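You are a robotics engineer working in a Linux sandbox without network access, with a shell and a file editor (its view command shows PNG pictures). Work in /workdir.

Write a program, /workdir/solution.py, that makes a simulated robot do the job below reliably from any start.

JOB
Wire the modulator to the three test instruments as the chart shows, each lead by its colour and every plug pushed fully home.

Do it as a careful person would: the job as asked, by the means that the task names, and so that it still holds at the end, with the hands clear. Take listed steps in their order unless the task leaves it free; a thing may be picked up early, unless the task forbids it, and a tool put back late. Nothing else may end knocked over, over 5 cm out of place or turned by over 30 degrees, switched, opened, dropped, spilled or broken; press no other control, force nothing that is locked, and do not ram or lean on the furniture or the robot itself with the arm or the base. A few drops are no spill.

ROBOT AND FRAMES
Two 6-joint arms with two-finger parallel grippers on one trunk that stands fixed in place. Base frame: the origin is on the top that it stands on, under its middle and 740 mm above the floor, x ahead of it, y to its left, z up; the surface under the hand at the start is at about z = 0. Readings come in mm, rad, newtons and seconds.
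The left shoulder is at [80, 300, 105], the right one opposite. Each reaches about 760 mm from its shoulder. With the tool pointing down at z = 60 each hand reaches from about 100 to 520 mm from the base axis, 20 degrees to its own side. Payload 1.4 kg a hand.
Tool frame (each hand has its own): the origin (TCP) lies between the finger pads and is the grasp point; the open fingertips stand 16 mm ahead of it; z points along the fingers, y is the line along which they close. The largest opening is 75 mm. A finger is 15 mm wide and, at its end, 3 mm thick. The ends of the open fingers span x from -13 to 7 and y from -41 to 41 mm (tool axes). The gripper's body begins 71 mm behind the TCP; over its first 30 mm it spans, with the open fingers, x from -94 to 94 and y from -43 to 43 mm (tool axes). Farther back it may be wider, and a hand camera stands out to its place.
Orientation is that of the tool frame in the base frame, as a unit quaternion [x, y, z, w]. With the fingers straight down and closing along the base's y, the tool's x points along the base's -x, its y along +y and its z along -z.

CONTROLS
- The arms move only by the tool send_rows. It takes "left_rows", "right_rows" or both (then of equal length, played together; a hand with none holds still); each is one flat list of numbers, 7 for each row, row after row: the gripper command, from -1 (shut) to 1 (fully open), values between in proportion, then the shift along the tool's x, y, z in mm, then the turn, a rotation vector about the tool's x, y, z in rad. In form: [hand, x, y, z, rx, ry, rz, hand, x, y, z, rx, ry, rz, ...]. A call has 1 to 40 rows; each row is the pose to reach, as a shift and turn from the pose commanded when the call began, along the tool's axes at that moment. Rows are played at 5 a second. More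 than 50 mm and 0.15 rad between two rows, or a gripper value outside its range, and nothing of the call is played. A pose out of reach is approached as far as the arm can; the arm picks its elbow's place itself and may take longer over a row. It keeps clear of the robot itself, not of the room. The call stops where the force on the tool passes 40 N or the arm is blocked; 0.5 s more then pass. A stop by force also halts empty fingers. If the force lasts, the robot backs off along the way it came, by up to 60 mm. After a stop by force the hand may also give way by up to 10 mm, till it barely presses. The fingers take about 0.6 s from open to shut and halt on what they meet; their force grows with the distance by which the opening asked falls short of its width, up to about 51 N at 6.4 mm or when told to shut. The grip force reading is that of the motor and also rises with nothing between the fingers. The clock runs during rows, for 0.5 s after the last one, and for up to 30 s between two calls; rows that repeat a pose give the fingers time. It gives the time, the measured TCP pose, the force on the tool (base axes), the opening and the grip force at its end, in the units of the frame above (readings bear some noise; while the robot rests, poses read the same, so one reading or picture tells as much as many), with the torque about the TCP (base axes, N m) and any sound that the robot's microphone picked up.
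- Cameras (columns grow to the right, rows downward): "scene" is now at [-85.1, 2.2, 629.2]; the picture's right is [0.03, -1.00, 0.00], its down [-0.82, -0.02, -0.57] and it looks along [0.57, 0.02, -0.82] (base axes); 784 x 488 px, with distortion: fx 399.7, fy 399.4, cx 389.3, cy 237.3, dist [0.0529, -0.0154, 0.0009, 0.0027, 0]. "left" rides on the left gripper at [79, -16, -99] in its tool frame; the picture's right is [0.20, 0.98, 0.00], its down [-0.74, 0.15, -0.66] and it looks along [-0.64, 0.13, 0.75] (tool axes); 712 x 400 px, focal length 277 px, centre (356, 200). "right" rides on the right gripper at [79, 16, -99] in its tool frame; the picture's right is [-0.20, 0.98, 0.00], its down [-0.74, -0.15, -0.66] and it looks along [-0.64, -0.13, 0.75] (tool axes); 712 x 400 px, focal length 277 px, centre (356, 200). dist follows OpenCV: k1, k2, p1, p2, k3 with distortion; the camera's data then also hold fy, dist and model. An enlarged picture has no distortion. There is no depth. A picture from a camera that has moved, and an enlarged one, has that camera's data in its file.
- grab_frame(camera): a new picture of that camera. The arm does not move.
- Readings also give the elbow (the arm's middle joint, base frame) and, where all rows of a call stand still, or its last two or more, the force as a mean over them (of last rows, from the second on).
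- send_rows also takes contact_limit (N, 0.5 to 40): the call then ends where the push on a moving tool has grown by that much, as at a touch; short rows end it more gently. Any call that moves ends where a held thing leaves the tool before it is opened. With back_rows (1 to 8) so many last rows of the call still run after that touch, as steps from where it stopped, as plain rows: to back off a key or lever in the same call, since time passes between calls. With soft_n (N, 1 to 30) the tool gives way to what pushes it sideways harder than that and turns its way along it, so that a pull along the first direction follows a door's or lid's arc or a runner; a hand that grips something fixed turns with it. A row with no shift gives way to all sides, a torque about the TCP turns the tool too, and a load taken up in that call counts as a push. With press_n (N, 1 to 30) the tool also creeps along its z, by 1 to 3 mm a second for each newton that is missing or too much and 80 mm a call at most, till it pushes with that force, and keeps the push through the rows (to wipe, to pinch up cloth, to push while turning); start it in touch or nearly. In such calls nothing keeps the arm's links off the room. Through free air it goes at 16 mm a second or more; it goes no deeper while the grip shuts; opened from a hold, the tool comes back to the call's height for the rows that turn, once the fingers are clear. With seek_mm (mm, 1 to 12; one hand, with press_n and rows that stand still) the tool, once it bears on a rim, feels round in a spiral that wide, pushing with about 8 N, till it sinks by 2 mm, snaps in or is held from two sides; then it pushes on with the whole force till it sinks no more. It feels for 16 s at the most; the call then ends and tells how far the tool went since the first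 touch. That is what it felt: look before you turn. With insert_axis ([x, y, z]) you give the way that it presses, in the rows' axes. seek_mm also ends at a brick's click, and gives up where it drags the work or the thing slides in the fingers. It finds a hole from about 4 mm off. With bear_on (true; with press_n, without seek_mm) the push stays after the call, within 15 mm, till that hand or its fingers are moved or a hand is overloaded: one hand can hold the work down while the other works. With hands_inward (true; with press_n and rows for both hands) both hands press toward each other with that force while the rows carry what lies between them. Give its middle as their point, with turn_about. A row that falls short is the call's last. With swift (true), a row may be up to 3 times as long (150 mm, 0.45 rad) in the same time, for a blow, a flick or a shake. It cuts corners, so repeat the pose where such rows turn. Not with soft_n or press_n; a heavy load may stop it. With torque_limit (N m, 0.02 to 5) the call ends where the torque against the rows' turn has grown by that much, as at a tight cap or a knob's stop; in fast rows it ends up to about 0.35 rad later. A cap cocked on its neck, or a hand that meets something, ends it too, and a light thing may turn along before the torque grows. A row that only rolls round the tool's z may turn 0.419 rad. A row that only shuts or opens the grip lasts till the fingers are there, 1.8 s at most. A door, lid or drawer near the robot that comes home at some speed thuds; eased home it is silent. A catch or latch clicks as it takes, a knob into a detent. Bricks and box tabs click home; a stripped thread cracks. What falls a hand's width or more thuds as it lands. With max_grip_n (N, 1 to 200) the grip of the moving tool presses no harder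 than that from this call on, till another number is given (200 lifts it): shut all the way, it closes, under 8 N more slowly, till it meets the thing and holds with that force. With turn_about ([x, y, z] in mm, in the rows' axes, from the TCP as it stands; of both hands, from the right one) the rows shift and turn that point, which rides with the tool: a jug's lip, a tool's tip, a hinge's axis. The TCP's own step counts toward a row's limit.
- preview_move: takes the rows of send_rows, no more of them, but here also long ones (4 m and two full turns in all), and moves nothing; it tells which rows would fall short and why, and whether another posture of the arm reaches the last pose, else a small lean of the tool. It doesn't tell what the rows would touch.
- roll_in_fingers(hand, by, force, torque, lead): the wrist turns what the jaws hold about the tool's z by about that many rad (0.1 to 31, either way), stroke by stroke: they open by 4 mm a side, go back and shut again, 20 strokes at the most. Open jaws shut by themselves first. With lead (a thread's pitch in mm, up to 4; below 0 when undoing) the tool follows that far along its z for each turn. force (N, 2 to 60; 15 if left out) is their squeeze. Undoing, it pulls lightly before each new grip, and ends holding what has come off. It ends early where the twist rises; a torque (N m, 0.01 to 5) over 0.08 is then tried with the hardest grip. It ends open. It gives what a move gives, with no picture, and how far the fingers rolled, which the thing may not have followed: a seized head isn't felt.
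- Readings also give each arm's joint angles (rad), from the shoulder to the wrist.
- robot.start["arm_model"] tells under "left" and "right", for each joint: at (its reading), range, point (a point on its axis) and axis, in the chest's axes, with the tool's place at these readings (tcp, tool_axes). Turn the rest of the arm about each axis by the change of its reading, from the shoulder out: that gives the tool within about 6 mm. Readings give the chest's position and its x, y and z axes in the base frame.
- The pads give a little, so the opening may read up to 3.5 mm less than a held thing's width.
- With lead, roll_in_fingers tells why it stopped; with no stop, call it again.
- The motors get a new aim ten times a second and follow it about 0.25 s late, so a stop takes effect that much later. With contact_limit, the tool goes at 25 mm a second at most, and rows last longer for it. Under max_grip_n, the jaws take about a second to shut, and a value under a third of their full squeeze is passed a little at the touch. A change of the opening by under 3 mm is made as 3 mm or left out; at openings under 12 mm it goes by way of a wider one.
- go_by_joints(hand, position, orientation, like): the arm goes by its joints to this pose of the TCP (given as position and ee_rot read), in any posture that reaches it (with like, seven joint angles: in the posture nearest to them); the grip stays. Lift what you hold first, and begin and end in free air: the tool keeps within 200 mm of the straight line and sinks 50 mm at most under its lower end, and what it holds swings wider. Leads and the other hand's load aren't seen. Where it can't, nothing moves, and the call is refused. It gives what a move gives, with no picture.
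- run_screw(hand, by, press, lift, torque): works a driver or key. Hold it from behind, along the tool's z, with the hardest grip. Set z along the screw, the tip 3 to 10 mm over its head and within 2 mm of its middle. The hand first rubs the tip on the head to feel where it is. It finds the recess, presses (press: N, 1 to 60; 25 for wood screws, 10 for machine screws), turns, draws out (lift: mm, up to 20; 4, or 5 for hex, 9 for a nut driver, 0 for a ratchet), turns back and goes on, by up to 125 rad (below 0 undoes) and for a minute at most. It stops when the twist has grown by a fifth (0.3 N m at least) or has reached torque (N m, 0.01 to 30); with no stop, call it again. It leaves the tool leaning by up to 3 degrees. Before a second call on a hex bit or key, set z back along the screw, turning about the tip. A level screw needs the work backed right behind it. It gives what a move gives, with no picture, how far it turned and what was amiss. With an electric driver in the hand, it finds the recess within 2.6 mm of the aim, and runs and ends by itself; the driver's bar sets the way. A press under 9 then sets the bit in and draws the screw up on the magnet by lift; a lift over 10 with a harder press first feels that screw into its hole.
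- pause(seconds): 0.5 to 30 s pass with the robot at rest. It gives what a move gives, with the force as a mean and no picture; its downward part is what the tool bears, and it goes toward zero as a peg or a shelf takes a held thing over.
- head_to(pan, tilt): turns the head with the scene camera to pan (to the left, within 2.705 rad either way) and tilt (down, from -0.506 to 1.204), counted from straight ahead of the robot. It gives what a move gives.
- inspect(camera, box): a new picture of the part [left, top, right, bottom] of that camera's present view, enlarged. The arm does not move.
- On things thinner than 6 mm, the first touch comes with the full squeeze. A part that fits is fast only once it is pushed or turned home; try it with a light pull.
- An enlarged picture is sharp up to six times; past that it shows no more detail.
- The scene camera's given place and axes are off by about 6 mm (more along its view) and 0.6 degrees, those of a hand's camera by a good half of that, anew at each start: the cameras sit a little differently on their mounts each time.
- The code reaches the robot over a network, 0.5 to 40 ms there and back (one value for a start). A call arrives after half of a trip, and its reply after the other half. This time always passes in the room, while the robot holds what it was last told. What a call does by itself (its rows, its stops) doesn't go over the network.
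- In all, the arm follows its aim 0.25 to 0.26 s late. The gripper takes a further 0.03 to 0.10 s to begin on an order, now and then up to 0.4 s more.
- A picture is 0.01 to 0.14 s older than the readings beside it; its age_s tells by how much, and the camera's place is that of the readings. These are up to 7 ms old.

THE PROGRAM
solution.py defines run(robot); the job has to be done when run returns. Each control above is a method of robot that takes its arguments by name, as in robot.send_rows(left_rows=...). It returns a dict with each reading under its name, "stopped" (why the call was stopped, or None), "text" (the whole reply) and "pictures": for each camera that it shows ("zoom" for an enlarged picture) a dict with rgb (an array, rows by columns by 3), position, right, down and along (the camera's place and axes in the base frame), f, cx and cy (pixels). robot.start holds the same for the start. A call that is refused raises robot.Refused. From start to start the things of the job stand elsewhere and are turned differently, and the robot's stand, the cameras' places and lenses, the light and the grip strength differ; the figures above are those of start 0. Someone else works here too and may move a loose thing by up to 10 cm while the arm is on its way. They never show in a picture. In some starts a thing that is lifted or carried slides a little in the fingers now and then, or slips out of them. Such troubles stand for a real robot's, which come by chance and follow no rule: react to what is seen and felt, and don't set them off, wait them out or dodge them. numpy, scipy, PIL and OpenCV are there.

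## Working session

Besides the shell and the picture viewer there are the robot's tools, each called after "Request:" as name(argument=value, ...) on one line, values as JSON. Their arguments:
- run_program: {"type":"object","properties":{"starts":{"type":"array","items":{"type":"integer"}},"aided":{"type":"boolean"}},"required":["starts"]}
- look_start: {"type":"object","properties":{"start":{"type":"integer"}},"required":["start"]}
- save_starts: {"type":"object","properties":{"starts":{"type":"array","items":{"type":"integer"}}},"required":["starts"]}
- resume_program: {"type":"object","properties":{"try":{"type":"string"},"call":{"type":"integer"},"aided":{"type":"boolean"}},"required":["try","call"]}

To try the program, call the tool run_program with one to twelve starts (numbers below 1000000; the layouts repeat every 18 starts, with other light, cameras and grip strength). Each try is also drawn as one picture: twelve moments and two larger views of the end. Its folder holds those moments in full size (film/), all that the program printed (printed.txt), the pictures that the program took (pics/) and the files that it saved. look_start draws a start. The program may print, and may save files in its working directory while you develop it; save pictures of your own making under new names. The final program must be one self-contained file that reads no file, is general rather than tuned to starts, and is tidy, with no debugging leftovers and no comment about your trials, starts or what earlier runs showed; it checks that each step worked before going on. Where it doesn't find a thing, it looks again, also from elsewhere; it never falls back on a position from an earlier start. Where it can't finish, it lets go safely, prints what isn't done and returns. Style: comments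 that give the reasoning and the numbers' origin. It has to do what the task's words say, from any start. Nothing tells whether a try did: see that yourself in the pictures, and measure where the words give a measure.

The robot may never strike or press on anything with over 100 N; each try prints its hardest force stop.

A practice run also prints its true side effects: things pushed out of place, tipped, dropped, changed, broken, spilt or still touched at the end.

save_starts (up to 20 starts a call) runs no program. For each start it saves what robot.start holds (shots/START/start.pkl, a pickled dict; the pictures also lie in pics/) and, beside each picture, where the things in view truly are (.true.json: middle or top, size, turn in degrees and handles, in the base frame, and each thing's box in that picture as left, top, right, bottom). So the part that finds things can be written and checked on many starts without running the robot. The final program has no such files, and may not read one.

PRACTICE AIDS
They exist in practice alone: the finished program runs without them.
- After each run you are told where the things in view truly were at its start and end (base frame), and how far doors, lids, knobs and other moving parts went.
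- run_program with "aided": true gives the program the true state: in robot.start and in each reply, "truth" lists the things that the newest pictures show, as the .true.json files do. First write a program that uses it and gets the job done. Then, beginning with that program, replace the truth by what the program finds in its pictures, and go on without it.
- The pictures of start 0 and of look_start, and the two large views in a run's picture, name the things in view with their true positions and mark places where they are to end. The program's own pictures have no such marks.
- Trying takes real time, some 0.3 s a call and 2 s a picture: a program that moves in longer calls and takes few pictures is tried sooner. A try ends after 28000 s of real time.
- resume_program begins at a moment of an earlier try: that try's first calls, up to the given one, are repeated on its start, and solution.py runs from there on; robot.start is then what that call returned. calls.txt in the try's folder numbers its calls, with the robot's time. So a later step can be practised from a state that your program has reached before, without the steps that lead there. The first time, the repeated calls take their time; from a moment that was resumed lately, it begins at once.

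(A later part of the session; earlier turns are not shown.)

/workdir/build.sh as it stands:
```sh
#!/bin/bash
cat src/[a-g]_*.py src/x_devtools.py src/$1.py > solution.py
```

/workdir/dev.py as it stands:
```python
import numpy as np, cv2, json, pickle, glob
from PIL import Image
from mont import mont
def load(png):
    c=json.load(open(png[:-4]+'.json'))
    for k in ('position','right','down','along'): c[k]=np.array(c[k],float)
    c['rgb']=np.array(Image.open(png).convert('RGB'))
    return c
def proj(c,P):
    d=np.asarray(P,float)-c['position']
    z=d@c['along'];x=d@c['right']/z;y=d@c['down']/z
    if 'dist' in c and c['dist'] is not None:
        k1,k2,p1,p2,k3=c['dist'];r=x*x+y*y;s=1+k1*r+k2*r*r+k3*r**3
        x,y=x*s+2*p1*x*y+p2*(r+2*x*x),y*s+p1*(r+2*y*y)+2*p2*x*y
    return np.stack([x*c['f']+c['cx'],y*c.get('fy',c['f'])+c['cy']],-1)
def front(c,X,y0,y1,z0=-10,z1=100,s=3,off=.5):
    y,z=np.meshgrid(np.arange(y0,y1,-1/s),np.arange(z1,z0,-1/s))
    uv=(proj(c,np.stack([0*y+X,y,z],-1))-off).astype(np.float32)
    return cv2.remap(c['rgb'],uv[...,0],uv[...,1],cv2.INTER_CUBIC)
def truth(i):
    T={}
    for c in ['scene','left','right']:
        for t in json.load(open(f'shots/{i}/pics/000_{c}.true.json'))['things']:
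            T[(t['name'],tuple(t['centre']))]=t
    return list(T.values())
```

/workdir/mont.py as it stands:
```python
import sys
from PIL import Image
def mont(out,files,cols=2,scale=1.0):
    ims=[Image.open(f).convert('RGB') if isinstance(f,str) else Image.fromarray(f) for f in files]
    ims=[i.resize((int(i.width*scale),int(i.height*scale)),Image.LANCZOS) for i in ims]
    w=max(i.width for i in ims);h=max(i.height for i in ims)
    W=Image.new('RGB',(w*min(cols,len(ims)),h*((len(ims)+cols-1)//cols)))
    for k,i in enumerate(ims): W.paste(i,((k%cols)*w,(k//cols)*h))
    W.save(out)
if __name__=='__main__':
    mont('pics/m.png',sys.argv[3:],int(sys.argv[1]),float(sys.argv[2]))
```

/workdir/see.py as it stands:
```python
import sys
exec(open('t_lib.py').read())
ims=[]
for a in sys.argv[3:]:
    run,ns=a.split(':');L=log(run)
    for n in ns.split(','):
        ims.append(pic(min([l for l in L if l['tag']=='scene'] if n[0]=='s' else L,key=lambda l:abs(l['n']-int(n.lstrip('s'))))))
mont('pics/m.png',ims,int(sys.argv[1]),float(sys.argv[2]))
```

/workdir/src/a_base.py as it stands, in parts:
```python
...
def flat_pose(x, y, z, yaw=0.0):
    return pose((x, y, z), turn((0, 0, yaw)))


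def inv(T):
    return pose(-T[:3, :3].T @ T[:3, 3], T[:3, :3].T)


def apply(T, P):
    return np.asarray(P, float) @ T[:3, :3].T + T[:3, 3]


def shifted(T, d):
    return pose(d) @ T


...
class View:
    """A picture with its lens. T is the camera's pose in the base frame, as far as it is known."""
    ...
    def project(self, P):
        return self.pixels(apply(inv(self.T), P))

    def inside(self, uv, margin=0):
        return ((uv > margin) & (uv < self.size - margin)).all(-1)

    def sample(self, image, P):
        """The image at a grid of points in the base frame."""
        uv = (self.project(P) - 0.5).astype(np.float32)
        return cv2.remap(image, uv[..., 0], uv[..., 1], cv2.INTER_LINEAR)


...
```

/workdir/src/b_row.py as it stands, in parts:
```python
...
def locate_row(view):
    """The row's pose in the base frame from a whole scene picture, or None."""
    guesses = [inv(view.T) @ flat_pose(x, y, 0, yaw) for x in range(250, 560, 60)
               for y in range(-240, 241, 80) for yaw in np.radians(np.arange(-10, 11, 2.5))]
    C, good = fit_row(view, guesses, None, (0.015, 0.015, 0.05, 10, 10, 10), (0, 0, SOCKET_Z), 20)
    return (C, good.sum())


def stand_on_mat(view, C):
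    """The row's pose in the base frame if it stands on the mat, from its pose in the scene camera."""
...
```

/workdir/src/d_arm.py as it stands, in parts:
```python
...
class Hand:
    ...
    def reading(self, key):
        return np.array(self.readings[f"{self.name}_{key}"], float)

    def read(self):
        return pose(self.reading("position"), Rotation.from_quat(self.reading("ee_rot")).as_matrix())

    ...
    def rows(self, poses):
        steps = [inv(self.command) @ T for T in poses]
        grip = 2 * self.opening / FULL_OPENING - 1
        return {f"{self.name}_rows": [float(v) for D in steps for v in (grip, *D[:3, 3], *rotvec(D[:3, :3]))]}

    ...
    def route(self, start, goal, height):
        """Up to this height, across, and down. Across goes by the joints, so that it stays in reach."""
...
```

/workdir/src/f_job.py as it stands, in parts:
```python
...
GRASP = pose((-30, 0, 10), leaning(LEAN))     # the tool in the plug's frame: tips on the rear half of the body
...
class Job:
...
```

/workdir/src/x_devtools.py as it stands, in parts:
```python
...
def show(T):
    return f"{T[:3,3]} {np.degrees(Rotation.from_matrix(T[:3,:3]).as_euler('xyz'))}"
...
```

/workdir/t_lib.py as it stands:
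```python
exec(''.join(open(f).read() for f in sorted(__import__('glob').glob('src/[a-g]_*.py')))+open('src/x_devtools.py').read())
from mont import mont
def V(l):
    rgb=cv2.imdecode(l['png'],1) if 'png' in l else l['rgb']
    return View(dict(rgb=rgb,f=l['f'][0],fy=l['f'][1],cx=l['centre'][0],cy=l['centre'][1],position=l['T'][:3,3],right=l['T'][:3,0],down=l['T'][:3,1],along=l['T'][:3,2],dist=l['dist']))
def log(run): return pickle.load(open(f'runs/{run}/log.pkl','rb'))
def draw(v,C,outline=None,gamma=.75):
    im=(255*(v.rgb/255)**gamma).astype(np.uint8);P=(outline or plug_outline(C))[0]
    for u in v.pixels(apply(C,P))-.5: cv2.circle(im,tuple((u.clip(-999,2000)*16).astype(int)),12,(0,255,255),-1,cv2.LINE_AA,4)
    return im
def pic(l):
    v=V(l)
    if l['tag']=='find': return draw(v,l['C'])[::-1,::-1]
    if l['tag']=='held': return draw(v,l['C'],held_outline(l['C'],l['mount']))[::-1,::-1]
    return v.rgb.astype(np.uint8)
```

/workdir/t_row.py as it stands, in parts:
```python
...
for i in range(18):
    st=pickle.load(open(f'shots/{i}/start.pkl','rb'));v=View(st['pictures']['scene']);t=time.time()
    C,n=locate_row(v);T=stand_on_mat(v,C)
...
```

```bash
cd /workdir; grep -E "^== pick|^END" runs/018_start0/out.txt | head -12; python3 - <<'E'
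from dev import *
for i in range(18):
    T=truth(i); t=[t for t in T if 'tray' in t['name']]
    print(i, np.round(t[0]['centre']) if t else None, sorted(set(t['name'] for t in T if 'plug' not in t['name'] and 'lead' not in t['name'])) if i<1 else '')
mont('pics/m.png',[load(f'shots/{i}/pics/000_scene.png')['rgb'] for i in (0,1,2,5)],2,1)
E
```

```text
== pick yellow left [406.4 167.5   7. ] [ 0.  0. 56.] # 24 t 31.4
== pick yellow left [ 300.8 -142.5    7. ] [  0.   0. -86.] # 64 t 72.1
== pick red left [ 369.6 -146.     7. ] [  0.   0. -52.] # 134 t 144.6
== pick red left [361.2 310.    7. ] [ 0.  0. 68.] # 168 t 189.4
== pick black right [ 336.6 -264.2    7. ] [  0.   0. -71.] # 202 t 232.0
== pick black right [286.5 214.9   7. ] [ 0.  0. 96.] # 242 t 275.1
== pick black right [286.5 214.9   7. ] [ 0.  0. 96.] # 249 t 287.9
== pick white left [255.3 326.6   7. ] [ 0.  0. 57.] # 256 t 300.7
== pick white left [ 149.6 -129.     7. ] [   0.    0. -107.] # 295 t 347.9
== pick black right [287. 218.   7.] [ 0.  0. 94.] # 336 t 399.0
== pick black right [287. 218.   7.] [ 0.  0. 94.] # 343 t 411.8
== pick black right [287. 218.   7.] [ 0.  0. 94.] # 350 t 424.6
0 [395. 465.  14.] ['capacitor holder', 'red thumb nut', 'reject tray', 'spacer sleeve']
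1 [395. 465.  14.] 
2 [345. 415.  14.] 
3 [395. 365.  14.] 
4 [345. 415.  14.] 
5 [345. 415.  14.] 
6 [345. 465.  14.] 
7 [345. 415.  14.] 
8 [345. 415.  14.] 
9 [295. 465.  14.] 
10 [295. 465.  14.] 
11 [345. 415.  14.] 
12 [295. 365.  14.] 
13 [395. 465.  14.] 
14 [395. 415.  14.] 
15 [345. 415.  14.] 
16 [395. 365.  14.] 
17 [395. 415.  14.] 
```

View /workdir/pics/m.png

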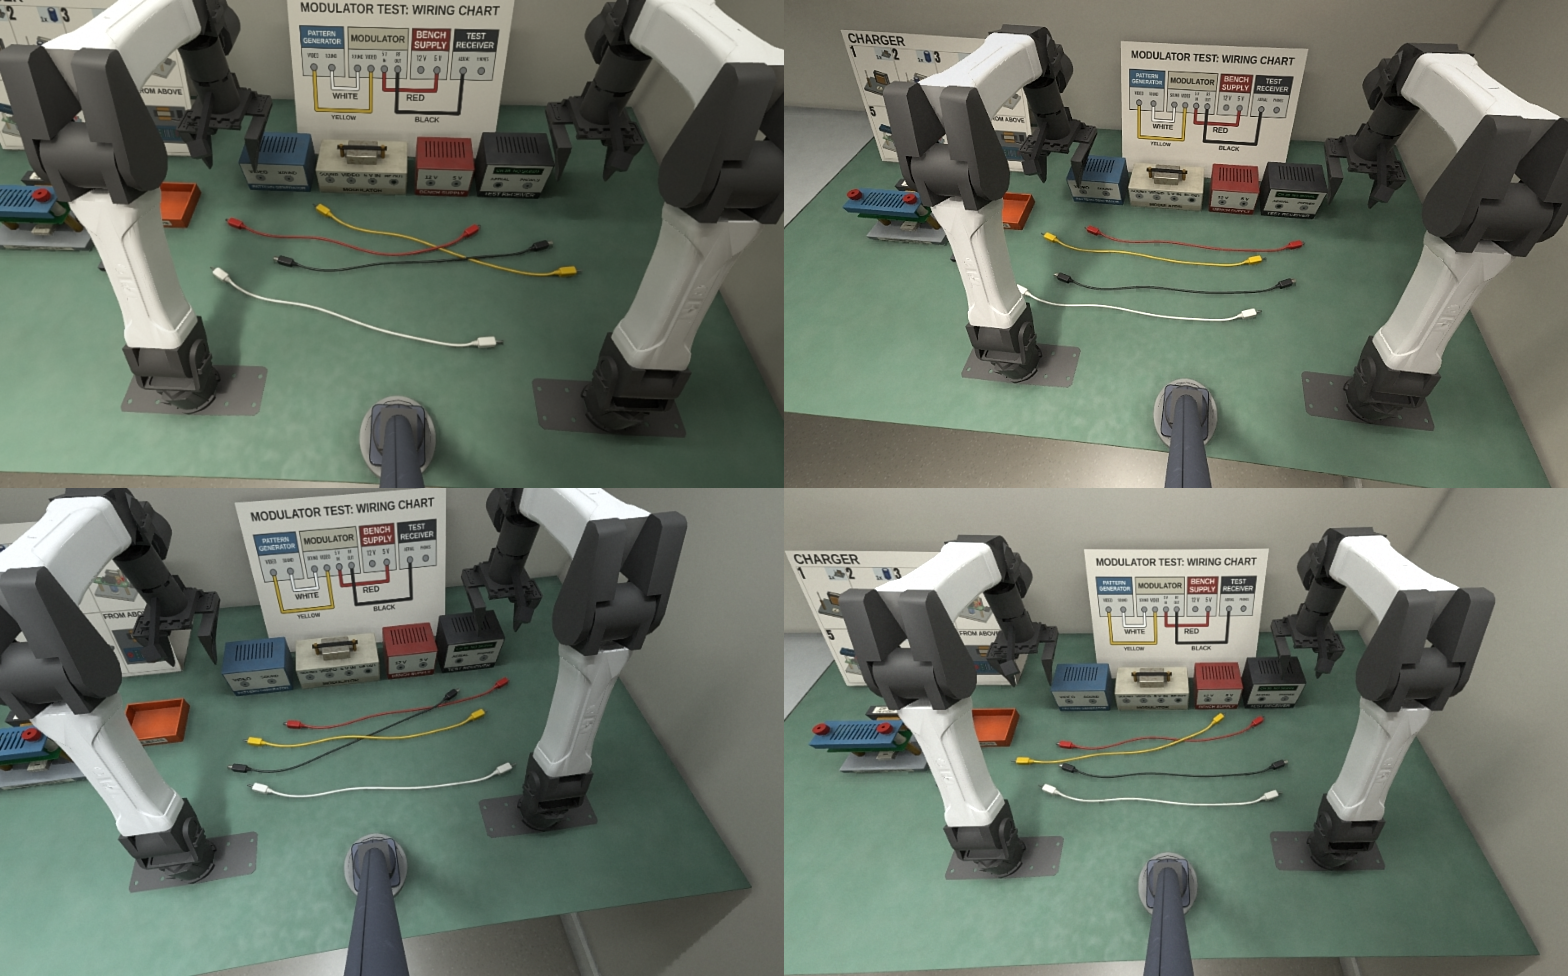

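```bash
cd /workdir; head -12 runs/018_start0/calls.txt | cut -c1-400; sed -n '1,4p;10,21p' runs/018_start0/replies.txt | cut -c1-520; grep -rhoE "(left|right) joints[^|]*" runs/*/replies.txt runs/*/printed.txt | sed -E 's/[0-9.]+/N/g' | sort | uniq -c | sort -rn | head -5
```

```text
1 2.4 s send_rows
2 4.7 s send_rows
3 7.2 s send_rows
4 7.2 s inspect
5 9.0 s send_rows
6 9.0 s grab_frame
7 11.4 s send_rows
8 11.4 s grab_frame
9 13.8 s send_rows
10 13.8 s grab_frame
11 17.8 s send_rows
12 20.3 s send_rows
#1 send_rows {'left_rows': (9, [1.0, 107.91, 202.66, -69.44, -0.18, -0.48, -0.68])} :: t: 2.4 | left_position: [289.4, 500.3, 198.9] | left_ee_rot: [-0.335, 0.91, 0.086, 0.229] | left_contact_force: [1.0, 1.1, 0.3] | left_moment: [-0.01, 0.0, 0.03] | left_grip_width: 75.0 | left_grasp_force: 0.2 | left_joint angles: [-0.717, -0.133, 0.0, 1.684, 1.094, 1.567, -0.012]
#2 send_rows {'right_rows': (9, [1.0, 107.0, -202.84, -70.75, 0.18, -0.48, 0.68])} :: t: 4.7 | right_position: [303.5, -455.8, 196.1] | right_ee_rot: [0.251, 0.938, 0.024, 0.238] | right_contact_force: [16.6, 22.0, -0.6] | right_moment: [-1.72, 1.12, 1.57] | right_grip_width: 72.4 | right_grasp_force: 0.1 | right_joint angles: [-0.686, -0.133, 0.0, 1.691, 1.157, 1.337, -0.113]
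#3 send_rows {'left_rows': (10, [1.0, 151.23, -174.71, -2.85, 0.24, 0.29, 0.66])} :: t: 7.2 | left_position: [302.9, 279.1, 130.3] | left_ee_rot: [0.002, 0.995, -0.002, 0.101] | left_contact_force: [-0.1, -0.2, 0.4] | left_moment: [-0.03, -0.01, -0.05] | left_grip_width: 75.0 | left_grasp_force: 0.0 | left_joint angles: [0.08, -0.127, 0.0, 1.909, 1.159, 1.583, 0.075]
#4 inspect {'camera': 'left', 'box': [245, 107, 471, 234]} :: 3.15 times; it has an f, cx and cy of its own
#10 grab_frame {'camera': 'left'} :: taken
#11 send_rows {'left_rows': (17, [1.0, -224.49, 486.45, -24.97, -0.14, 0.05, -0.25])} :: t: 17.8 | left_position: [292.3, 499.2, 202.4] | left_ee_rot: [-0.351, 0.903, 0.067, 0.237] | left_contact_force: [1.7, 1.1, 2.1] | left_moment: [-0.01, 0.02, 0.03] | left_grip_width: 75.0 | left_grasp_force: 0.2 | left_joint angles: [-0.733, -0.126, 0.0, 1.665, 1.105, 1.529, 0.017]
#12 send_rows {'right_rows': (10, [1.0, 151.23, 174.71, -2.85, -0.24, 0.29, -0.66])} :: t: 20.3 | right_position: [301.4, -279.9, 130.3] | right_ee_rot: [-0.004, 0.995, 0.002, 0.101] | right_contact_force: [1.0, 0.4, 1.1] | right_moment: [-0.02, -0.03, 0.05] | right_grip_width: 75.0 | right_grasp_force: 0.1 | right_joint angles: [0.079, -0.133, 0.0, 1.913, 1.159, 1.581, 0.07]
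#13 inspect {'camera': 'right', 'box': [239, 109, 466, 237]} :: 3.13 times; it has an f, cx and cy of its own
#14 send_rows {'right_rows': (7, [1.0, -29.27, 101.0, 56.95, -0.0, -0.4, 0.0])} :: t: 22.4 | right_position: [339.1, -180.3, 79.9] | right_ee_rot: [-0.006, 0.955, 0.0, 0.296] | right_contact_force: [1.5, 0.2, 1.0] | right_moment: [-0.01, 0.01, 0.07] | right_grip_width: 75.0 | right_grasp_force: 0.1 | right_joint angles: [0.494, -0.199, 0.0, 2.243, 0.553, 1.838, 0.407]
#15 grab_frame {'camera': 'right'} :: taken
#16 send_rows {'right_rows': (8, [1.0, -0.62, 142.48, -1.23, -0.2, 0.02, -0.22])} :: t: 24.7 | right_position: [338.0, -37.1, 80.3] | right_ee_rot: [-0.134, 0.948, 0.059, 0.284] | right_contact_force: [-2.3, -2.4, -0.4] | right_moment: [0.02, -0.02, -0.02] | right_grip_width: 75.0 | right_grasp_force: 0.0 | right_joint angles: [0.817, 0.108, 0.0, 1.946, 0.552, 1.824, 0.466]
#17 grab_frame {'camera': 'right'} :: taken
#18 send_rows {'right_rows': (9, [1.0, -20.93, 95.73, 19.86, 0.39, -0.01, 0.59])} :: t: 27.1 | right_position: [338.2, 63.8, 80.4] | right_ee_rot: [0.202, 0.939, -0.04, 0.276] | right_contact_force: [-2.7, -5.6, -1.4] | right_moment: [0.03, 0.03, 0.03] | right_grip_width: 75.0 | right_grasp_force: 0.0 | right_joint angles: [1.028, 0.658, 0.0, 1.136, 1.229, 2.124, 1.417]
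#19 grab_frame {'camera': 'right'} :: taken
#20 send_rows {'right_rows': (18, [1.0, -233.38, -525.77, -16.51, 0.13, 0.06, 0.25])} :: t: 31.4 | right_position: [318.2, -456.4, 207.8] | right_ee_rot: [0.24, 0.932, 0.036, 0.269] | right_contact_force: [14.4, 23.7, 3.4] | right_moment: [-2.44, 1.04, 1.51] | right_grip_width: 72.1 | right_grasp_force: 0.2 | right_joint angles: [-0.684, -0.126, 0.0, 1.658, 1.131, 1.286, -0.11]
#21 inspect {'camera': 'scene', 'box': [250, 0, 540, 180]} :: 2.72 times; it has an f, cx and cy of its own
      1 left joints allow a turn about the tool's z of: [N, -N]
```

```bash
cd /workdir; python3 - <<'E'
exec(open('t_lib.py').read())
ims=[]
for i in (0,2,3):
    s=pickle.load(open(f'shots/{i}/start.pkl','rb'));v=View(s['pictures']['scene'])
    x,y=np.meshgrid(np.arange(700,-150,-2.),np.arange(800,-800,-2.),indexing='ij')
    im=v.sample(v.rgb,np.stack([x,y,0*x],-1)).astype(np.uint8)
    for yy in range(-700,800,100): cv2.line(im,((800-yy)//2,0),((800-yy)//2,12),(255,255,0),1);cv2.putText(im,str(yy),((800-yy)//2-15,25),0,.35,(255,255,0))
    ims.append(im)
mont('pics/m.png',ims,2,1)
E
```

```text
(no output)
```

View /workdir/pics/m.png

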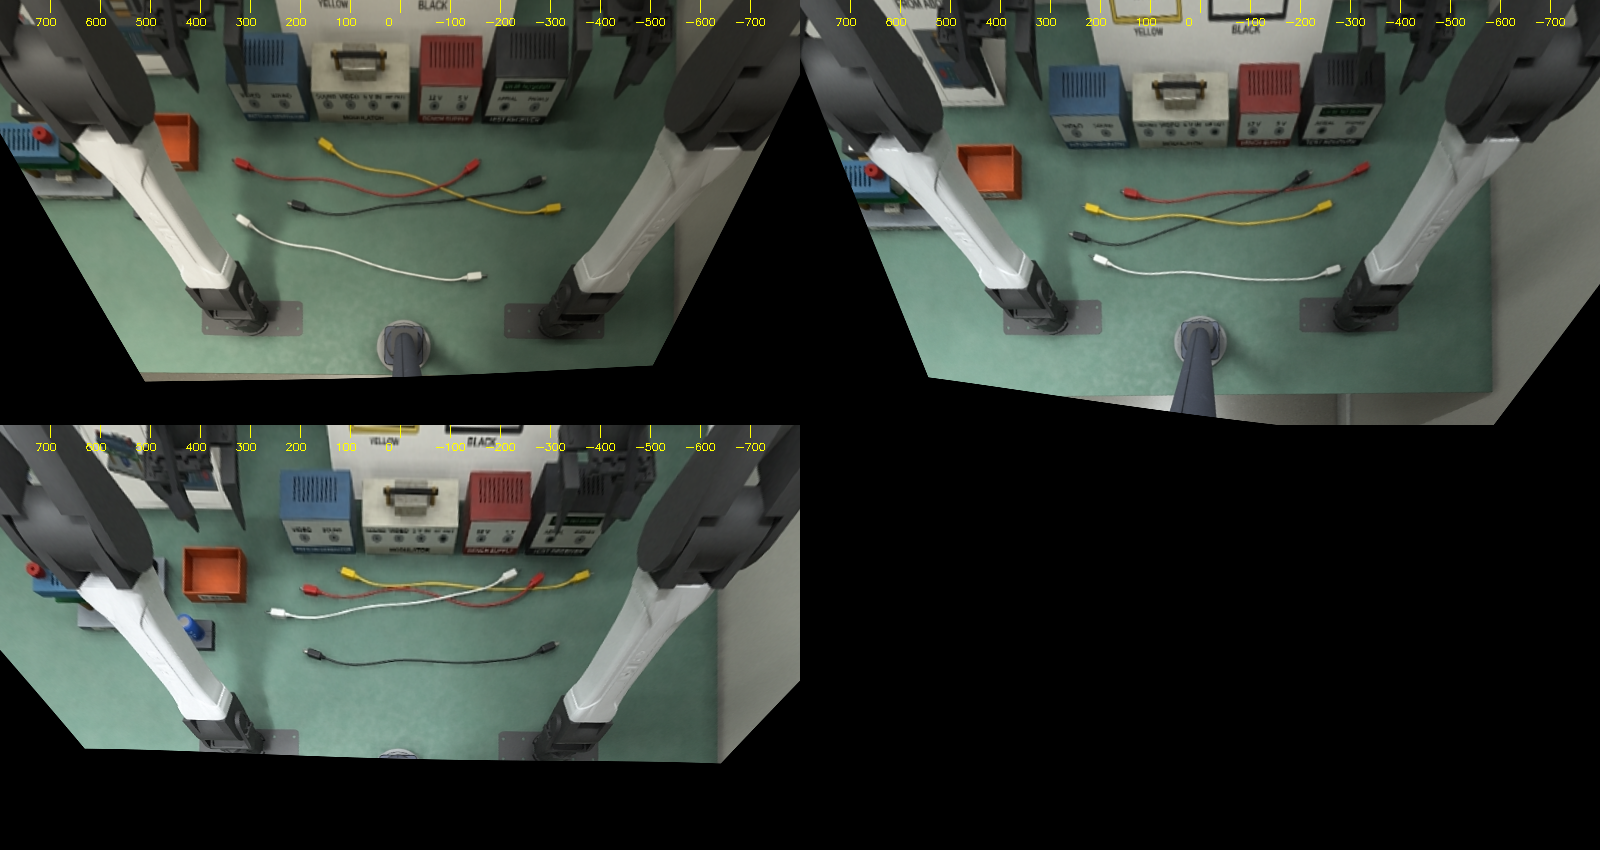

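```bash
cd /workdir; for s in 0 1 2; do grep -E "^== pick|held|pushed|plug:" runs/018_start$s/out.txt | cut -c1-110 | grep -vE "^(black|white|yellow) plug: (the plug is not|out of)" | awk '/^==/{p=$0;next}{if(p)print p;p="";print}' | head -44; echo; done
```

```text
== pick yellow left [406.4 167.5   7. ] [ 0.  0. 56.] # 24 t 31.4
   held [-0.3 -0.   0.4] [ 0.3 -0.5 -0.1] 0.7 # 33
     pushed True [18.3 -0.4  2.9] [-0.1 -0.7  0. ] F [-18.3   0.3  -0.3] heard: snap
== pick yellow left [ 300.8 -142.5    7. ] [  0.   0. -86.] # 64 t 72.1
   held [4.7 0.  4.1] [-0.4  1.5  0.1] 0.45 # 73
   held [ 6.3  0.1 -0.3] [-0.6 10.7 -0.2] 0.53 # 75
     pushed False [ -1.7   4.8 -11.6] [ 1.8  3.3 -0.9] F [-0.8 -0.1 -2.1] stopped in row 3 (left hand): the fo
   held [-3.2  0.1  6.3] [ -0.4 -15.    0.3] 0.7 # 104
     pushed True [19.5  1.   1.9] [ 0.5 -0.9  0.2] F [-12.7  -1.8   0.5] heard: snap
== pick red left [ 369.6 -146.     7. ] [  0.   0. -52.] # 134 t 144.6
   held [ 1.4 -0.   0.4] [-0.7 -0.9 -0.1] 0.65 # 143
     pushed True [14.7  2.4  2.2] [ 0.1 -0.6  0.5] F [-17.3   1.9  -0.2] heard: snap
== pick red left [361.2 310.    7. ] [ 0.  0. 68.] # 168 t 189.4
   held [1.6 0.1 0.4] [-0.4 -1.1  0.3] 0.63 # 177
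     pushed True [12.5  1.1  2.3] [-0.2 -0.7  0.4] F [-17.4   2.5  -2.7] heard: snap
== pick black right [ 336.6 -264.2    7. ] [  0.   0. -71.] # 202 t 232.0
   held [-2.7 -0.1  0.8] [-0.4 -1.  -0.1] 0.5 # 211
   held [-2.5 -0.1  0.8] [-0.4 -1.2  0. ] 0.6 # 213
     pushed True [12.2 -0.1  3.2] [ 0.2 -0.7 -0.3] F [-18.2  -0.6  -1.7] heard: snap
== pick white left [255.3 326.6   7. ] [ 0.  0. 57.] # 256 t 300.7
   held [3.3 0.  0.2] [ 0.1 -1.6  0.1] 0.56 # 265
     pushed True [21.3  0.6  3.1] [-0.2 -0.8  0.3] F [-24.7   1.1  -1.1] heard: snap
== pick white left [ 149.6 -129.     7. ] [   0.    0. -107.] # 295 t 347.9
   held [ 4.   0.  -1.1] [ 0.2 -2.1  0.1] 0.68 # 304
     pushed True [20.9  1.2  2.6] [-0.3 -0.4  0.1] F [-22.1   1.3  -0.2] heard: snap

== pick red left [ 371.  -234.1    7. ] [  0.   0. -69.] # 24 t 31.9
   held [-1.9  0.   1. ] [ 0.2 -0.8 -0.2] 0.67 # 33
     pushed True [14.1  2.3  1.6] [-0.2 -0.7  0.5] F [-20.6   4.5   0.6] heard: snap
== pick red left [367.9 254.7   7. ] [ 0.  0. 65.] # 62 t 76.4
   held [-1.4  0.1  0.3] [-0.6  0.2  0.2] 0.64 # 71
     pushed True [11.8  0.8  2.4] [-0.1 -0.8  0.3] F [-16.4   0.2   3.3] heard: snap
== pick yellow left [336.3 347.7   7. ] [ 0.  0. 68.] # 98 t 116.8
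   held [-1.8  0.1  0.2] [ 0.  -0.4  0.2] 0.64 # 107
     pushed True [14.9  0.4  2.8] [ 0.1 -0.6  0.2] F [-11.9   0.   -1.2] heard: snap
== pick yellow left [ 318.2 -135.3    7. ] [  0.   0. -79.] # 133 t 154.4
   held [0.1 0.1 0.8] [-0.1 -0.4  0.1] 0.63 # 142
     pushed True [17.4  0.5  3.4] [-0.5 -1.1  0.4] F [-22.7   1.5  -2.7] heard: snap
== pick black right [235.9 286.5   7. ] [ 0.  0. 74.] # 170 t 201.2
   held [-1.9 -0.   1.1] [ 0.4 -1.5 -0. ] 0.65 # 179
     pushed True [12.4 -1.   1.8] [ 0.2 -0.8 -0.6] F [-19.6  -4.8   1. ] heard: snap
== pick black right [ 288.7 -230.     7. ] [  0.   0. -40.] # 204 t 244.4
   held [-1.7 -0.  -0. ] [-0.1  0.  -0. ] 0.59 # 213
     pushed True [11.4 -0.2  2.4] [ 0.1 -1.  -0.1] F [-13.2   0.8   2.6] heard: snap
== pick white left [ 194.9 -124.8    7. ] [  0.   0. -70.] # 241 t 282.3
   held [ 1.6  0.  -0.4] [ 0.2 -2.   0.2] 0.57 # 250
     pushed False [15.   0.8  3.5] [-0.6 -1.7  0.4] F [-19.6   1.9  -3.4] the right forearm leant on something
white plug: stopped in row 3 (left hand): the force on the tool passed its limit at 42 N (the readings are fro

== pick red right [ 355.9 -337.7    7. ] [  0.   0. -65.] # 24 t 31.6
   held [-1.4 -0.  -0.5] [-0.2 -0.1 -0. ] 0.65 # 33
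     pushed True [10.5 -0.1  2.6] [ 0.2 -1.1 -0.5] F [-13.3   2.7   3.6] heard: snap
== pick red right [290.7 148.    7. ] [ 0.  0. 87.] # 57 t 66.8
   held [-0.4  0.  -0. ] [-0.3 -0.1  0. ] 0.61 # 66
     pushed True [11.8 -0.6  2. ] [ 0.1 -0.8 -0.6] F [-19.1  -3.6  -0.1] heard: snap
== pick black right [ 337.5 -212.2    8. ] [  0.   0. -47.] # 95 t 113.5
   held [-2.1 -0.1 -0.8] [-0.1  0.6 -0.1] 0.74 # 104
     pushed True [10.   0.   2.7] [ 0.4 -1.1 -0.3] F [-11.8  -0.7  -0.5] heard: snap
== pick black right [230.5 177.9   7. ] [ 0.  0. 84.] # 132 t 151.9
   held [-2.5 -0.   0. ] [-0.2 -1.   0.1] 0.69 # 141
     pushed True [12.3 -1.   2.3] [ 0.2 -0.9 -0.4] F [-19.6  -1.2  -2.2] heard: snap
== pick yellow left [ 278.9 -260.8    7. ] [  0.   0. -70.] # 170 t 199.5
   held [ 0.4 -0.   0.3] [-0.1  0.3 -0.2] 0.63 # 179
     pushed True [15.7 -0.2  1.7] [-0.5 -0.8  0.4] F [-10.6  -3.1   4.7] heard: snap
== pick yellow left [261.8 191.    7. ] [  0.   0. -60.] # 209 t 243.2
   held [-0.3  0.1 -4.6] [ 0.3 12.2 -0.2] 0.7 # 218
     pushed False [3.4 2.5 3.9] [-0.4 -0.8  0.2] F [-4.2  1.1  1.2]
   held [-0.   0.1 -1.9] [-0.   4.3 -0.2] 0.63 # 240
     pushed False [6.5 3.4 1.6] [-0.3 -0.9  0.5] F [-13.1   2.2  -3.2]
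   held [ 0.7  0.1 -0. ] [ 0.   0.  -0.1] 0.53 # 262
     pushed False [5.  1.5 0.6] [-0.  -0.7  0.3] F [-6.8  0.9 -1.2]
   held [-0.5  0.  -0.1] [-0.3  0.2 -0.1] 0.74 # 285
     pushed False [5.8 4.1 1.9] [ 0.3 -0.9  0.8] F [-8.6  0.5 -0.2]
yellow plug: the plug does not go in
== pick yellow left [351.4 240.8   7. ] [ 0.  0. 43.] # 307 t 349.8
   held [-0.6  0.1  0.1] [-0.4  0.3  0.2] 0.66 # 316
     pushed False [7.3 3.6 1.7] [ 0.4 -0.2  0.7] F [-14.1   1.4  -2.7]
   held [ 0.1 -0.  -0. ] [ 0.2  0.  -0.1] 0.67 # 336
     pushed False [4.6 2.6 1.3] [ 0.3 -1.1  0.8] F [-3.8  0.2 -0.1]
   held [ 0. -0.  0.] [ 0.1 -0.2 -0.2] 0.67 # 353
     pushed False [-5.   0.5 -8.6] [ 0.9  3.8 -1. ] F [-1.  -0.1 -1.3] stopped in row 3 (left hand): the arm w
   held [ 0.1 -0.   0.1] [ 0.2 -0.2 -0.1] 0.72 # 379
     pushed False [-0.6  2.8 -6.1] [ 0.8  2.8 -0.2] F [-2.5  0.2  1.8] stopped in row 3 (left hand): the arm w
yellow plug: the plug does not go in
== pick yellow left [347.5 238.4   7. ] [ 0.  0. 34.] # 406 t 453.1
   held [ 2.3 -0.  -0.1] [-0.   0.9  0. ] 0.65 # 415
     pushed False [ 4.4  3.2 -4.1] [ 0.6  1.6 -0.3] F [-2.2 -1.1  4.3] stopped in row 3 (left hand): the arm w
   held [-0.6  0.1 -0.4] [-0.1  1.5  0.3] 0.7 # 441
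     pushed False [-0.8  3.5 -8.8] [ 1.3  3.  -0.3] F [-1.3  0.9  0.3] stopped in row 3 (left hand): the arm w
   held [0.2 0.1 0.2] [ 0.1 -0.6  0.2] 0.7 # 465
     pushed False [ 1.   3.  -8.1] [ 0.7  2.1 -0.4] F [-2.4  0.7 -0.1] stopped in row 3 (left hand): the arm w
   held [-0.2  0.   0. ] [ 0.1 -0.   0.1] 0.7 # 489
     pushed False [-3.   1.6 -9.9] [ 0.7  3.5 -0.8] F [-2.1 -0.8 -1.4] stopped in row 3 (left hand): the arm w
```

```bash
cd /workdir; python3 see.py 3 0.72 018_start0:73,75,104,211,265,143
```

```text
(no output)
```

View /workdir/pics/m.png

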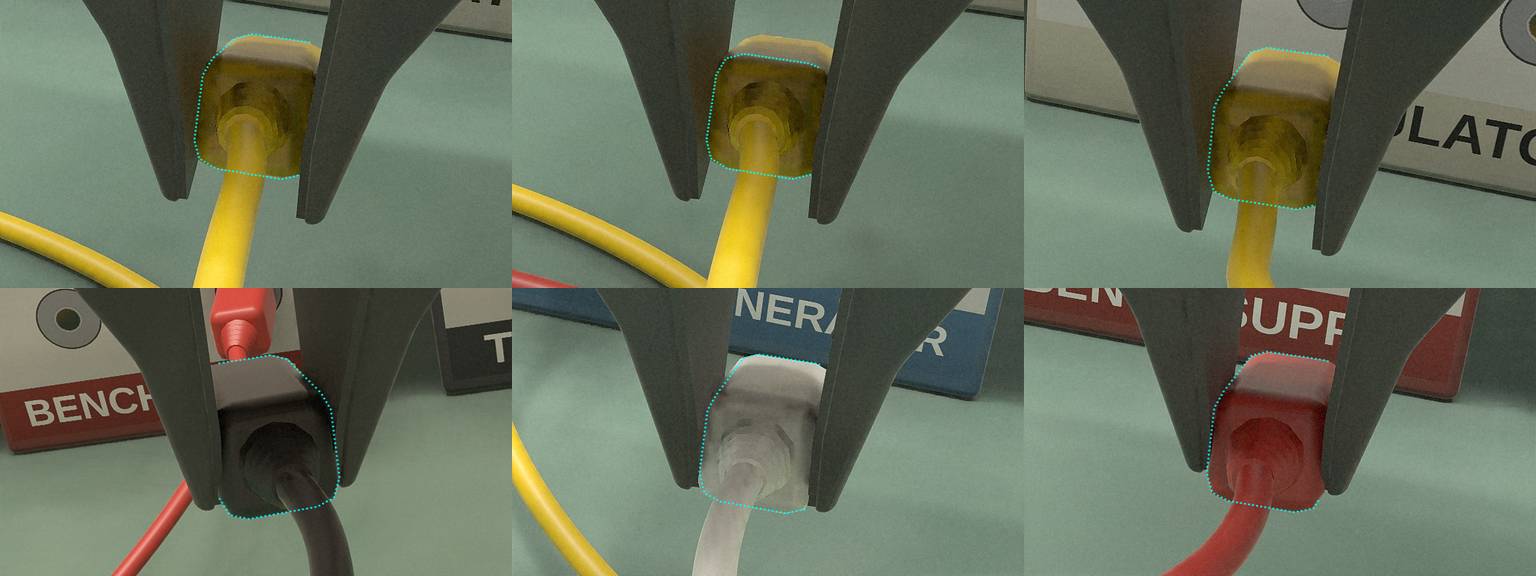

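```bash
cd /workdir; python3 - <<'E'
exec(open('t_lib.py').read())
ims=[]
for run,k in (('018_start0',0),('018_start0',6),('018_start1',6),('018_start2',5)):
    L=log(run);S=[i for i,l in enumerate(L) if l['tag']=='scene'];i=S[k]
    row=L[i]['row']
    x,y=np.meshgrid(np.arange(20,-380,-1.),np.arange(440,-440,-1.),indexing='ij')
    P=apply(row,np.stack([x,y,0*x+7],-1))
    im=V(L[i]).sample(V(L[i]).rgb,P)
    for l in L[i+1:i+3]:
        v=V(l);m=v.inside(v.project(P),2);im[m]=v.sample(v.rgb,P)[m]
    ims.append(im.astype(np.uint8))
mont('pics/m.png',ims,2,1)
E
```

```text
(no output)
```

View /workdir/pics/m.png

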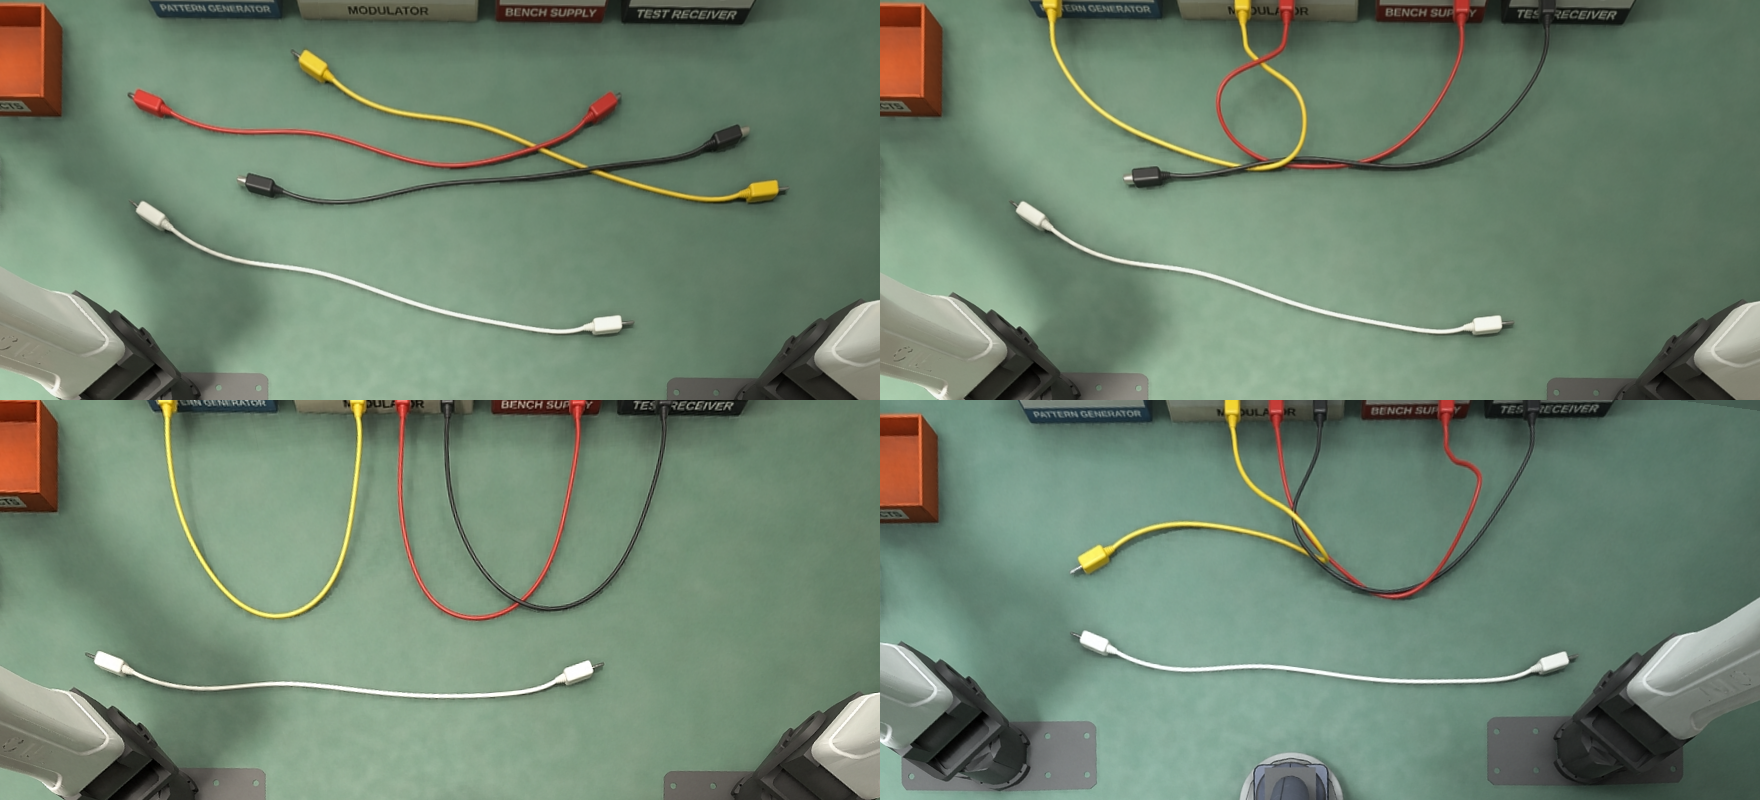

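```bash
cd /workdir; cat > t_col.py <<'E'
exec(open('t_lib.py').read())
import dev
np.set_printoptions(precision=2)
from scipy.ndimage import median_filter
R={}
for i in range(18):
    s=pickle.load(open(f'shots/{i}/start.pkl','rb'));v=View(s['pictures']['scene'])
    C,n=locate_row(v);row=stand_on_mat(v,C)
    t=[t for t in dev.truth(i) if 'tray' in t['name']][0]['centre']
    tr=flat_pose(t[0]+55,t[1]-444,0)
    x,y=np.meshgrid(np.arange(0,-380,-1.),np.arange(440,-440,-1.),indexing='ij')
    im=np.log(v.sample(v.rgb,apply(row,np.stack([x,y,0*x+7],-1)))+10)
    small=cv2.resize(im,None,fx=.125,fy=.125,interpolation=cv2.INTER_NEAREST)
    mat=cv2.resize(median_filter(small,(9,9,1)),im.shape[1::-1])
    d=im-mat
    print(i,n,show(inv(tr)@row),np.exp(mat[150,440])-10,end=' | ')
    for t in dev.truth(i):
        if t['name'].endswith(' plug'):
            c=t['name'].split()[0];p=apply(inv(tr),t['centre']);a,b=int(-p[0]),int(440-p[1])
            e=np.median(d[a-2:a+3,b-2:b+3].reshape(-1,3),0);R.setdefault(c,[]).append((e[1],e[0]-e[1],e[2]-e[1]))
    print()
for c in R: print(c,*np.percentile(R[c],[0,10,50,90,100],axis=0).T)
E
time python3 t_col.py
```

```text
0 434 [  3.64 -10.02   0.  ] [ 0.   0.  -0.7] [83.56 99.82 83.1 ] | 
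1 427 [10.94 -5.79  0.  ] [ 0.    0.   -0.37] [109.22 131.06 107.46] | 
2 436 [3.44 3.71 0.  ] [0.  0.  0.7] [ 92.99 118.46 103.48] | 
3 423 [-10.14   0.76   0.  ] [ 0.    0.   -0.34] [108.18 139.75 125.25] | 
4 425 [1.24 5.06 0.  ] [ 0.    0.   -0.23] [112.86 135.95 115.02] | 
5 434 [ 1.6  10.11  0.  ] [0.   0.   0.08] [103.39 129.7  111.93] | 
6 452 [-10.73   9.23   0.  ] [ 0.    0.   -0.33] [ 98.23 125.35 116.5 ] | 
7 457 [ 7.64 -8.    0.  ] [ 0.    0.   -0.28] [ 98.82 124.59 107.12] | 
8 415 [3.08 3.71 0.  ] [0.   0.   0.35] [105.61 124.11 103.31] | 
9 427 [ 7.26 -3.84  0.  ] [ 0.    0.   -0.08] [133.24 152.82 132.27] | 
10 470 [ 1.01 -0.42  0.  ] [ 0.    0.   -0.46] [109.82 130.42 109.11] | 
11 434 [1.5  4.39 0.  ] [0.   0.   0.37] [107.83 131.23 112.78] | 
12 420 [ 7.19 -0.85  0.  ] [ 0.    0.   -1.16] [ 97.04 115.54  97.46] | 
13 429 [-0.03 -9.75  0.  ] [ 0.    0.   -0.35] [ 93.15 115.36  97.83] | 
14 422 [-2.29 -1.67  0.  ] [ 0.    0.   -0.14] [116.17 142.49 122.86] | 
15 433 [-0.13 -3.02  0.  ] [ 0.    0.   -0.92] [108.84 140.31 122.14] | 
16 416 [13.86 -2.33  0.  ] [ 0.    0.   -0.08] [123.85 152.42 126.34] | 
17 429 [-5.61  1.02  0.  ] [ 0.    0.   -0.09] [133.9  152.15 125.09] | 
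yellow [-0.36  0.22  0.46  0.56  0.66] [0.04 0.25 0.35 0.38 0.4 ] [-1.3  -1.17 -1.   -0.73  0.06]
white [-0.32  0.33  0.55  0.68  0.76] [0.02 0.14 0.19 0.21 0.24] [-0.    0.05  0.08  0.13  0.15]
red [-0.83 -0.66 -0.57 -0.44  0.04] [0.71 1.02 1.12 1.23 1.26] [-0.03  0.01  0.04  0.07  0.09]
black [-1.05 -0.86 -0.62 -0.48 -0.35] [0.02 0.12 0.19 0.21 0.22] [0.   0.08 0.12 0.14 0.16]
real	0m42.529s
user	0m42.294s
sys	0m0.368s
```

```bash
cd /workdir; cat > src/x_exp6.py <<'E'

def run(robot):
    import time
    job=Job(robot);h=job.hands[0]
    for P in (flat_pose(300,200,7,1.0),flat_pose(203,362,7,.75),flat_pose(151,-279,7,-1.5),flat_pose(330,-250,7,-1.5),flat_pose(150,0,7,-1.5)):
        G=P@GRASP
        poses=h.route(h.command,shifted(G,(0,0,55)),130)+[G]
        t=time.time();r=robot.preview_move(**h.rows(poses))
        print({k:v for k,v in r.items() if k not in robot.start or k in('text','stopped','t')},time.time()-t)
    r=robot.head_to(pan=0,tilt=0.95);print(r['t'],list(r['pictures']),r['text'][-300:])
    T=shifted(h.command,(-50,0,60))
    r=robot.go_by_joints(hand='left',position=list(T[:3,3]),orientation=list(Rotation.from_matrix(T[:3,:3]).as_quat()),like=list(h.reading('joint angles')));print(r['t'],r['left_position'],r['left_ee_rot'],r['stopped'])
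    r=robot.go_by_joints(hand='left',position=list(T[:3,3]),orientation=list(Rotation.from_matrix(T[:3,:3]).as_quat()),like=list(h.reading('joint angles')));print(r['t'],r['left_position'],r['left_ee_rot'],r['stopped'])
E
./build.sh x_exp6
```

```text
(no output)
```

Request:
run_program(starts=[0], aided=true)

```text
start 0: the program crashed; ended at 1 s after 7 calls; force stops 0; side effects: none; picture: runs/019_start0/film.png
truly, at the start (base frame, mm): yellow lead middle [322.0, -64.0, 3.0]; yellow plug middle [400.0, 158.0, 7.0], turned -34.0 degrees; yellow plug middle [280.0, -293.0, 7.0], turned -172.0 degrees; white lead middle [178.0, 93.0, 3.0]; white plug middle [249.0, 317.0, 7.0], turned -33.0 degrees; white plug middle [145.0, -140.0, 7.0], turned -173.0 degrees; red lead middle [326.0, 89.0, 3.0]; red plug middle [360.0, 318.0, 7.0], turned -22.0 degrees; red plug middle [361.0, -131.0, 7.0], turned -143.0 degrees; black lead middle [290.0, -24.0, 4.0]; black plug middle [280.0, 208.0, 7.0], turned -14.0 degrees; black plug middle [332.0, -255.0, 7.0], turned -159.0 degrees; reject tray middle [395.0, 465.0, 14.0], turned -90.0 degrees; capacitor holder middle [280.0, 500.0, 6.0], turned -90.0 degrees; red thumb nut middle [328.0, 592.0, 110.0], turned -90.0 degrees; spacer sleeve middle [328.0, 592.0, 85.0], turned -90.0 degrees
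truly, at the end (base frame, mm): yellow lead middle [322.0, -64.0, 3.0]; yellow plug middle [400.0, 158.0, 7.0], turned -34.0 degrees; yellow plug middle [280.0, -293.0, 7.0], turned -172.0 degrees; white lead middle [178.0, 93.0, 3.0]; white plug middle [249.0, 317.0, 7.0], turned -33.0 degrees; white plug middle [145.0, -140.0, 7.0], turned -173.0 degrees; red lead middle [326.0, 89.0, 3.0]; red plug middle [360.0, 318.0, 7.0], turned -22.0 degrees; red plug middle [361.0, -131.0, 7.0], turned -143.0 degrees; black lead middle [290.0, -24.0, 4.0]; black plug middle [280.0, 208.0, 7.0], turned -14.0 degrees; black plug middle [332.0, -255.0, 7.0], turned -159.0 degrees; reject tray middle [395.0, 465.0, 14.0], turned -90.0 degrees; capacitor holder middle [280.0, 500.0, 6.0], turned -90.0 degrees; red thumb nut middle [328.0, 592.0, 110.0], turned -90.0 degrees; spacer sleeve middle [328.0, 592.0, 85.0], turned -90.0 degrees
{'stopped': None, 'text': 'every row is in reach', 'every row is in reach': ''} 0.1972026824951172
{'stopped': None, 'text': "left hand would fall short: row 14, 15 (row 14: the arm would meet the robot's body; short by 18.0 mm and 0.0 rad; no clear posture reaches the last pose from here; it does with the tool turned by [-0.052, 0.471, 0.244] rad about the base axes)", 'left hand would fall short': "row 14, 15 (row 14: the arm would meet the robot's body; short by 18.0 mm and 0.0 rad; no clear posture reaches the last pose from here; it does with the tool turned by [-0.052, 0.471, 0.244] rad about the base axes)"} 0.16918230056762695
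{'stopped': None, 'text': 'left hand would fall short: row 12, 13, 14, 15 (row 12: the arm would meet the other arm; short by 6.0 mm and 0.017 rad; no clear posture reaches the last pose from here; it does with the tool turned by [-0.384, 0.262, -0.244] rad about the base axes)', 'left hand would fall short': 'row 12, 13, 14, 15 (row 12: the arm would meet the other arm; short by 6.0 mm and 0.017 rad; no clear posture reaches the last pose from here; it does with the tool turned by [-0.384, 0.262, -0.244] rad about the base axes)'} 0.27675938606262207
{'stopped': None, 'text': 'every row is in reach', 'every row is in reach': ''} 0.0927286148071289
{'stopped': None, 'text': 'every row is in reach', 'every row is in reach': ''} 0.12095999717712402
1.1 [] ent: [-0.03, 0.0, 0.05]
right_grip_width: 75.0
right_grasp_force: 0.0
right_joint angles: [0.003, 0.433, 0.0, 1.271, 1.433, 1.566, 0.01]
right_elbow: [191.1, -300.0, 344.9]
chest position: [0.0, -0.1, 104.9]
chest axes: [[1.0, 0.0, 0.0], [0.0, 1.0, 0.0], [0.0, 0.0, 1.0]]
head pan, tilt: [0.0, 0.949]
Traceback (most recent call last):
  File "solution.py", line 854, in run
    r=robot.go_by_joints(hand='left',position=list(T[:3,3]),orientation=list(Rotation.from_matrix(T[:3,:3]).as_quat()),like=list(h.reading('joint angles')));print(r['t'],r['left_position'],r['left_ee_rot'],r['stopped'])
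Refused: it found no way there; nothing moved
```

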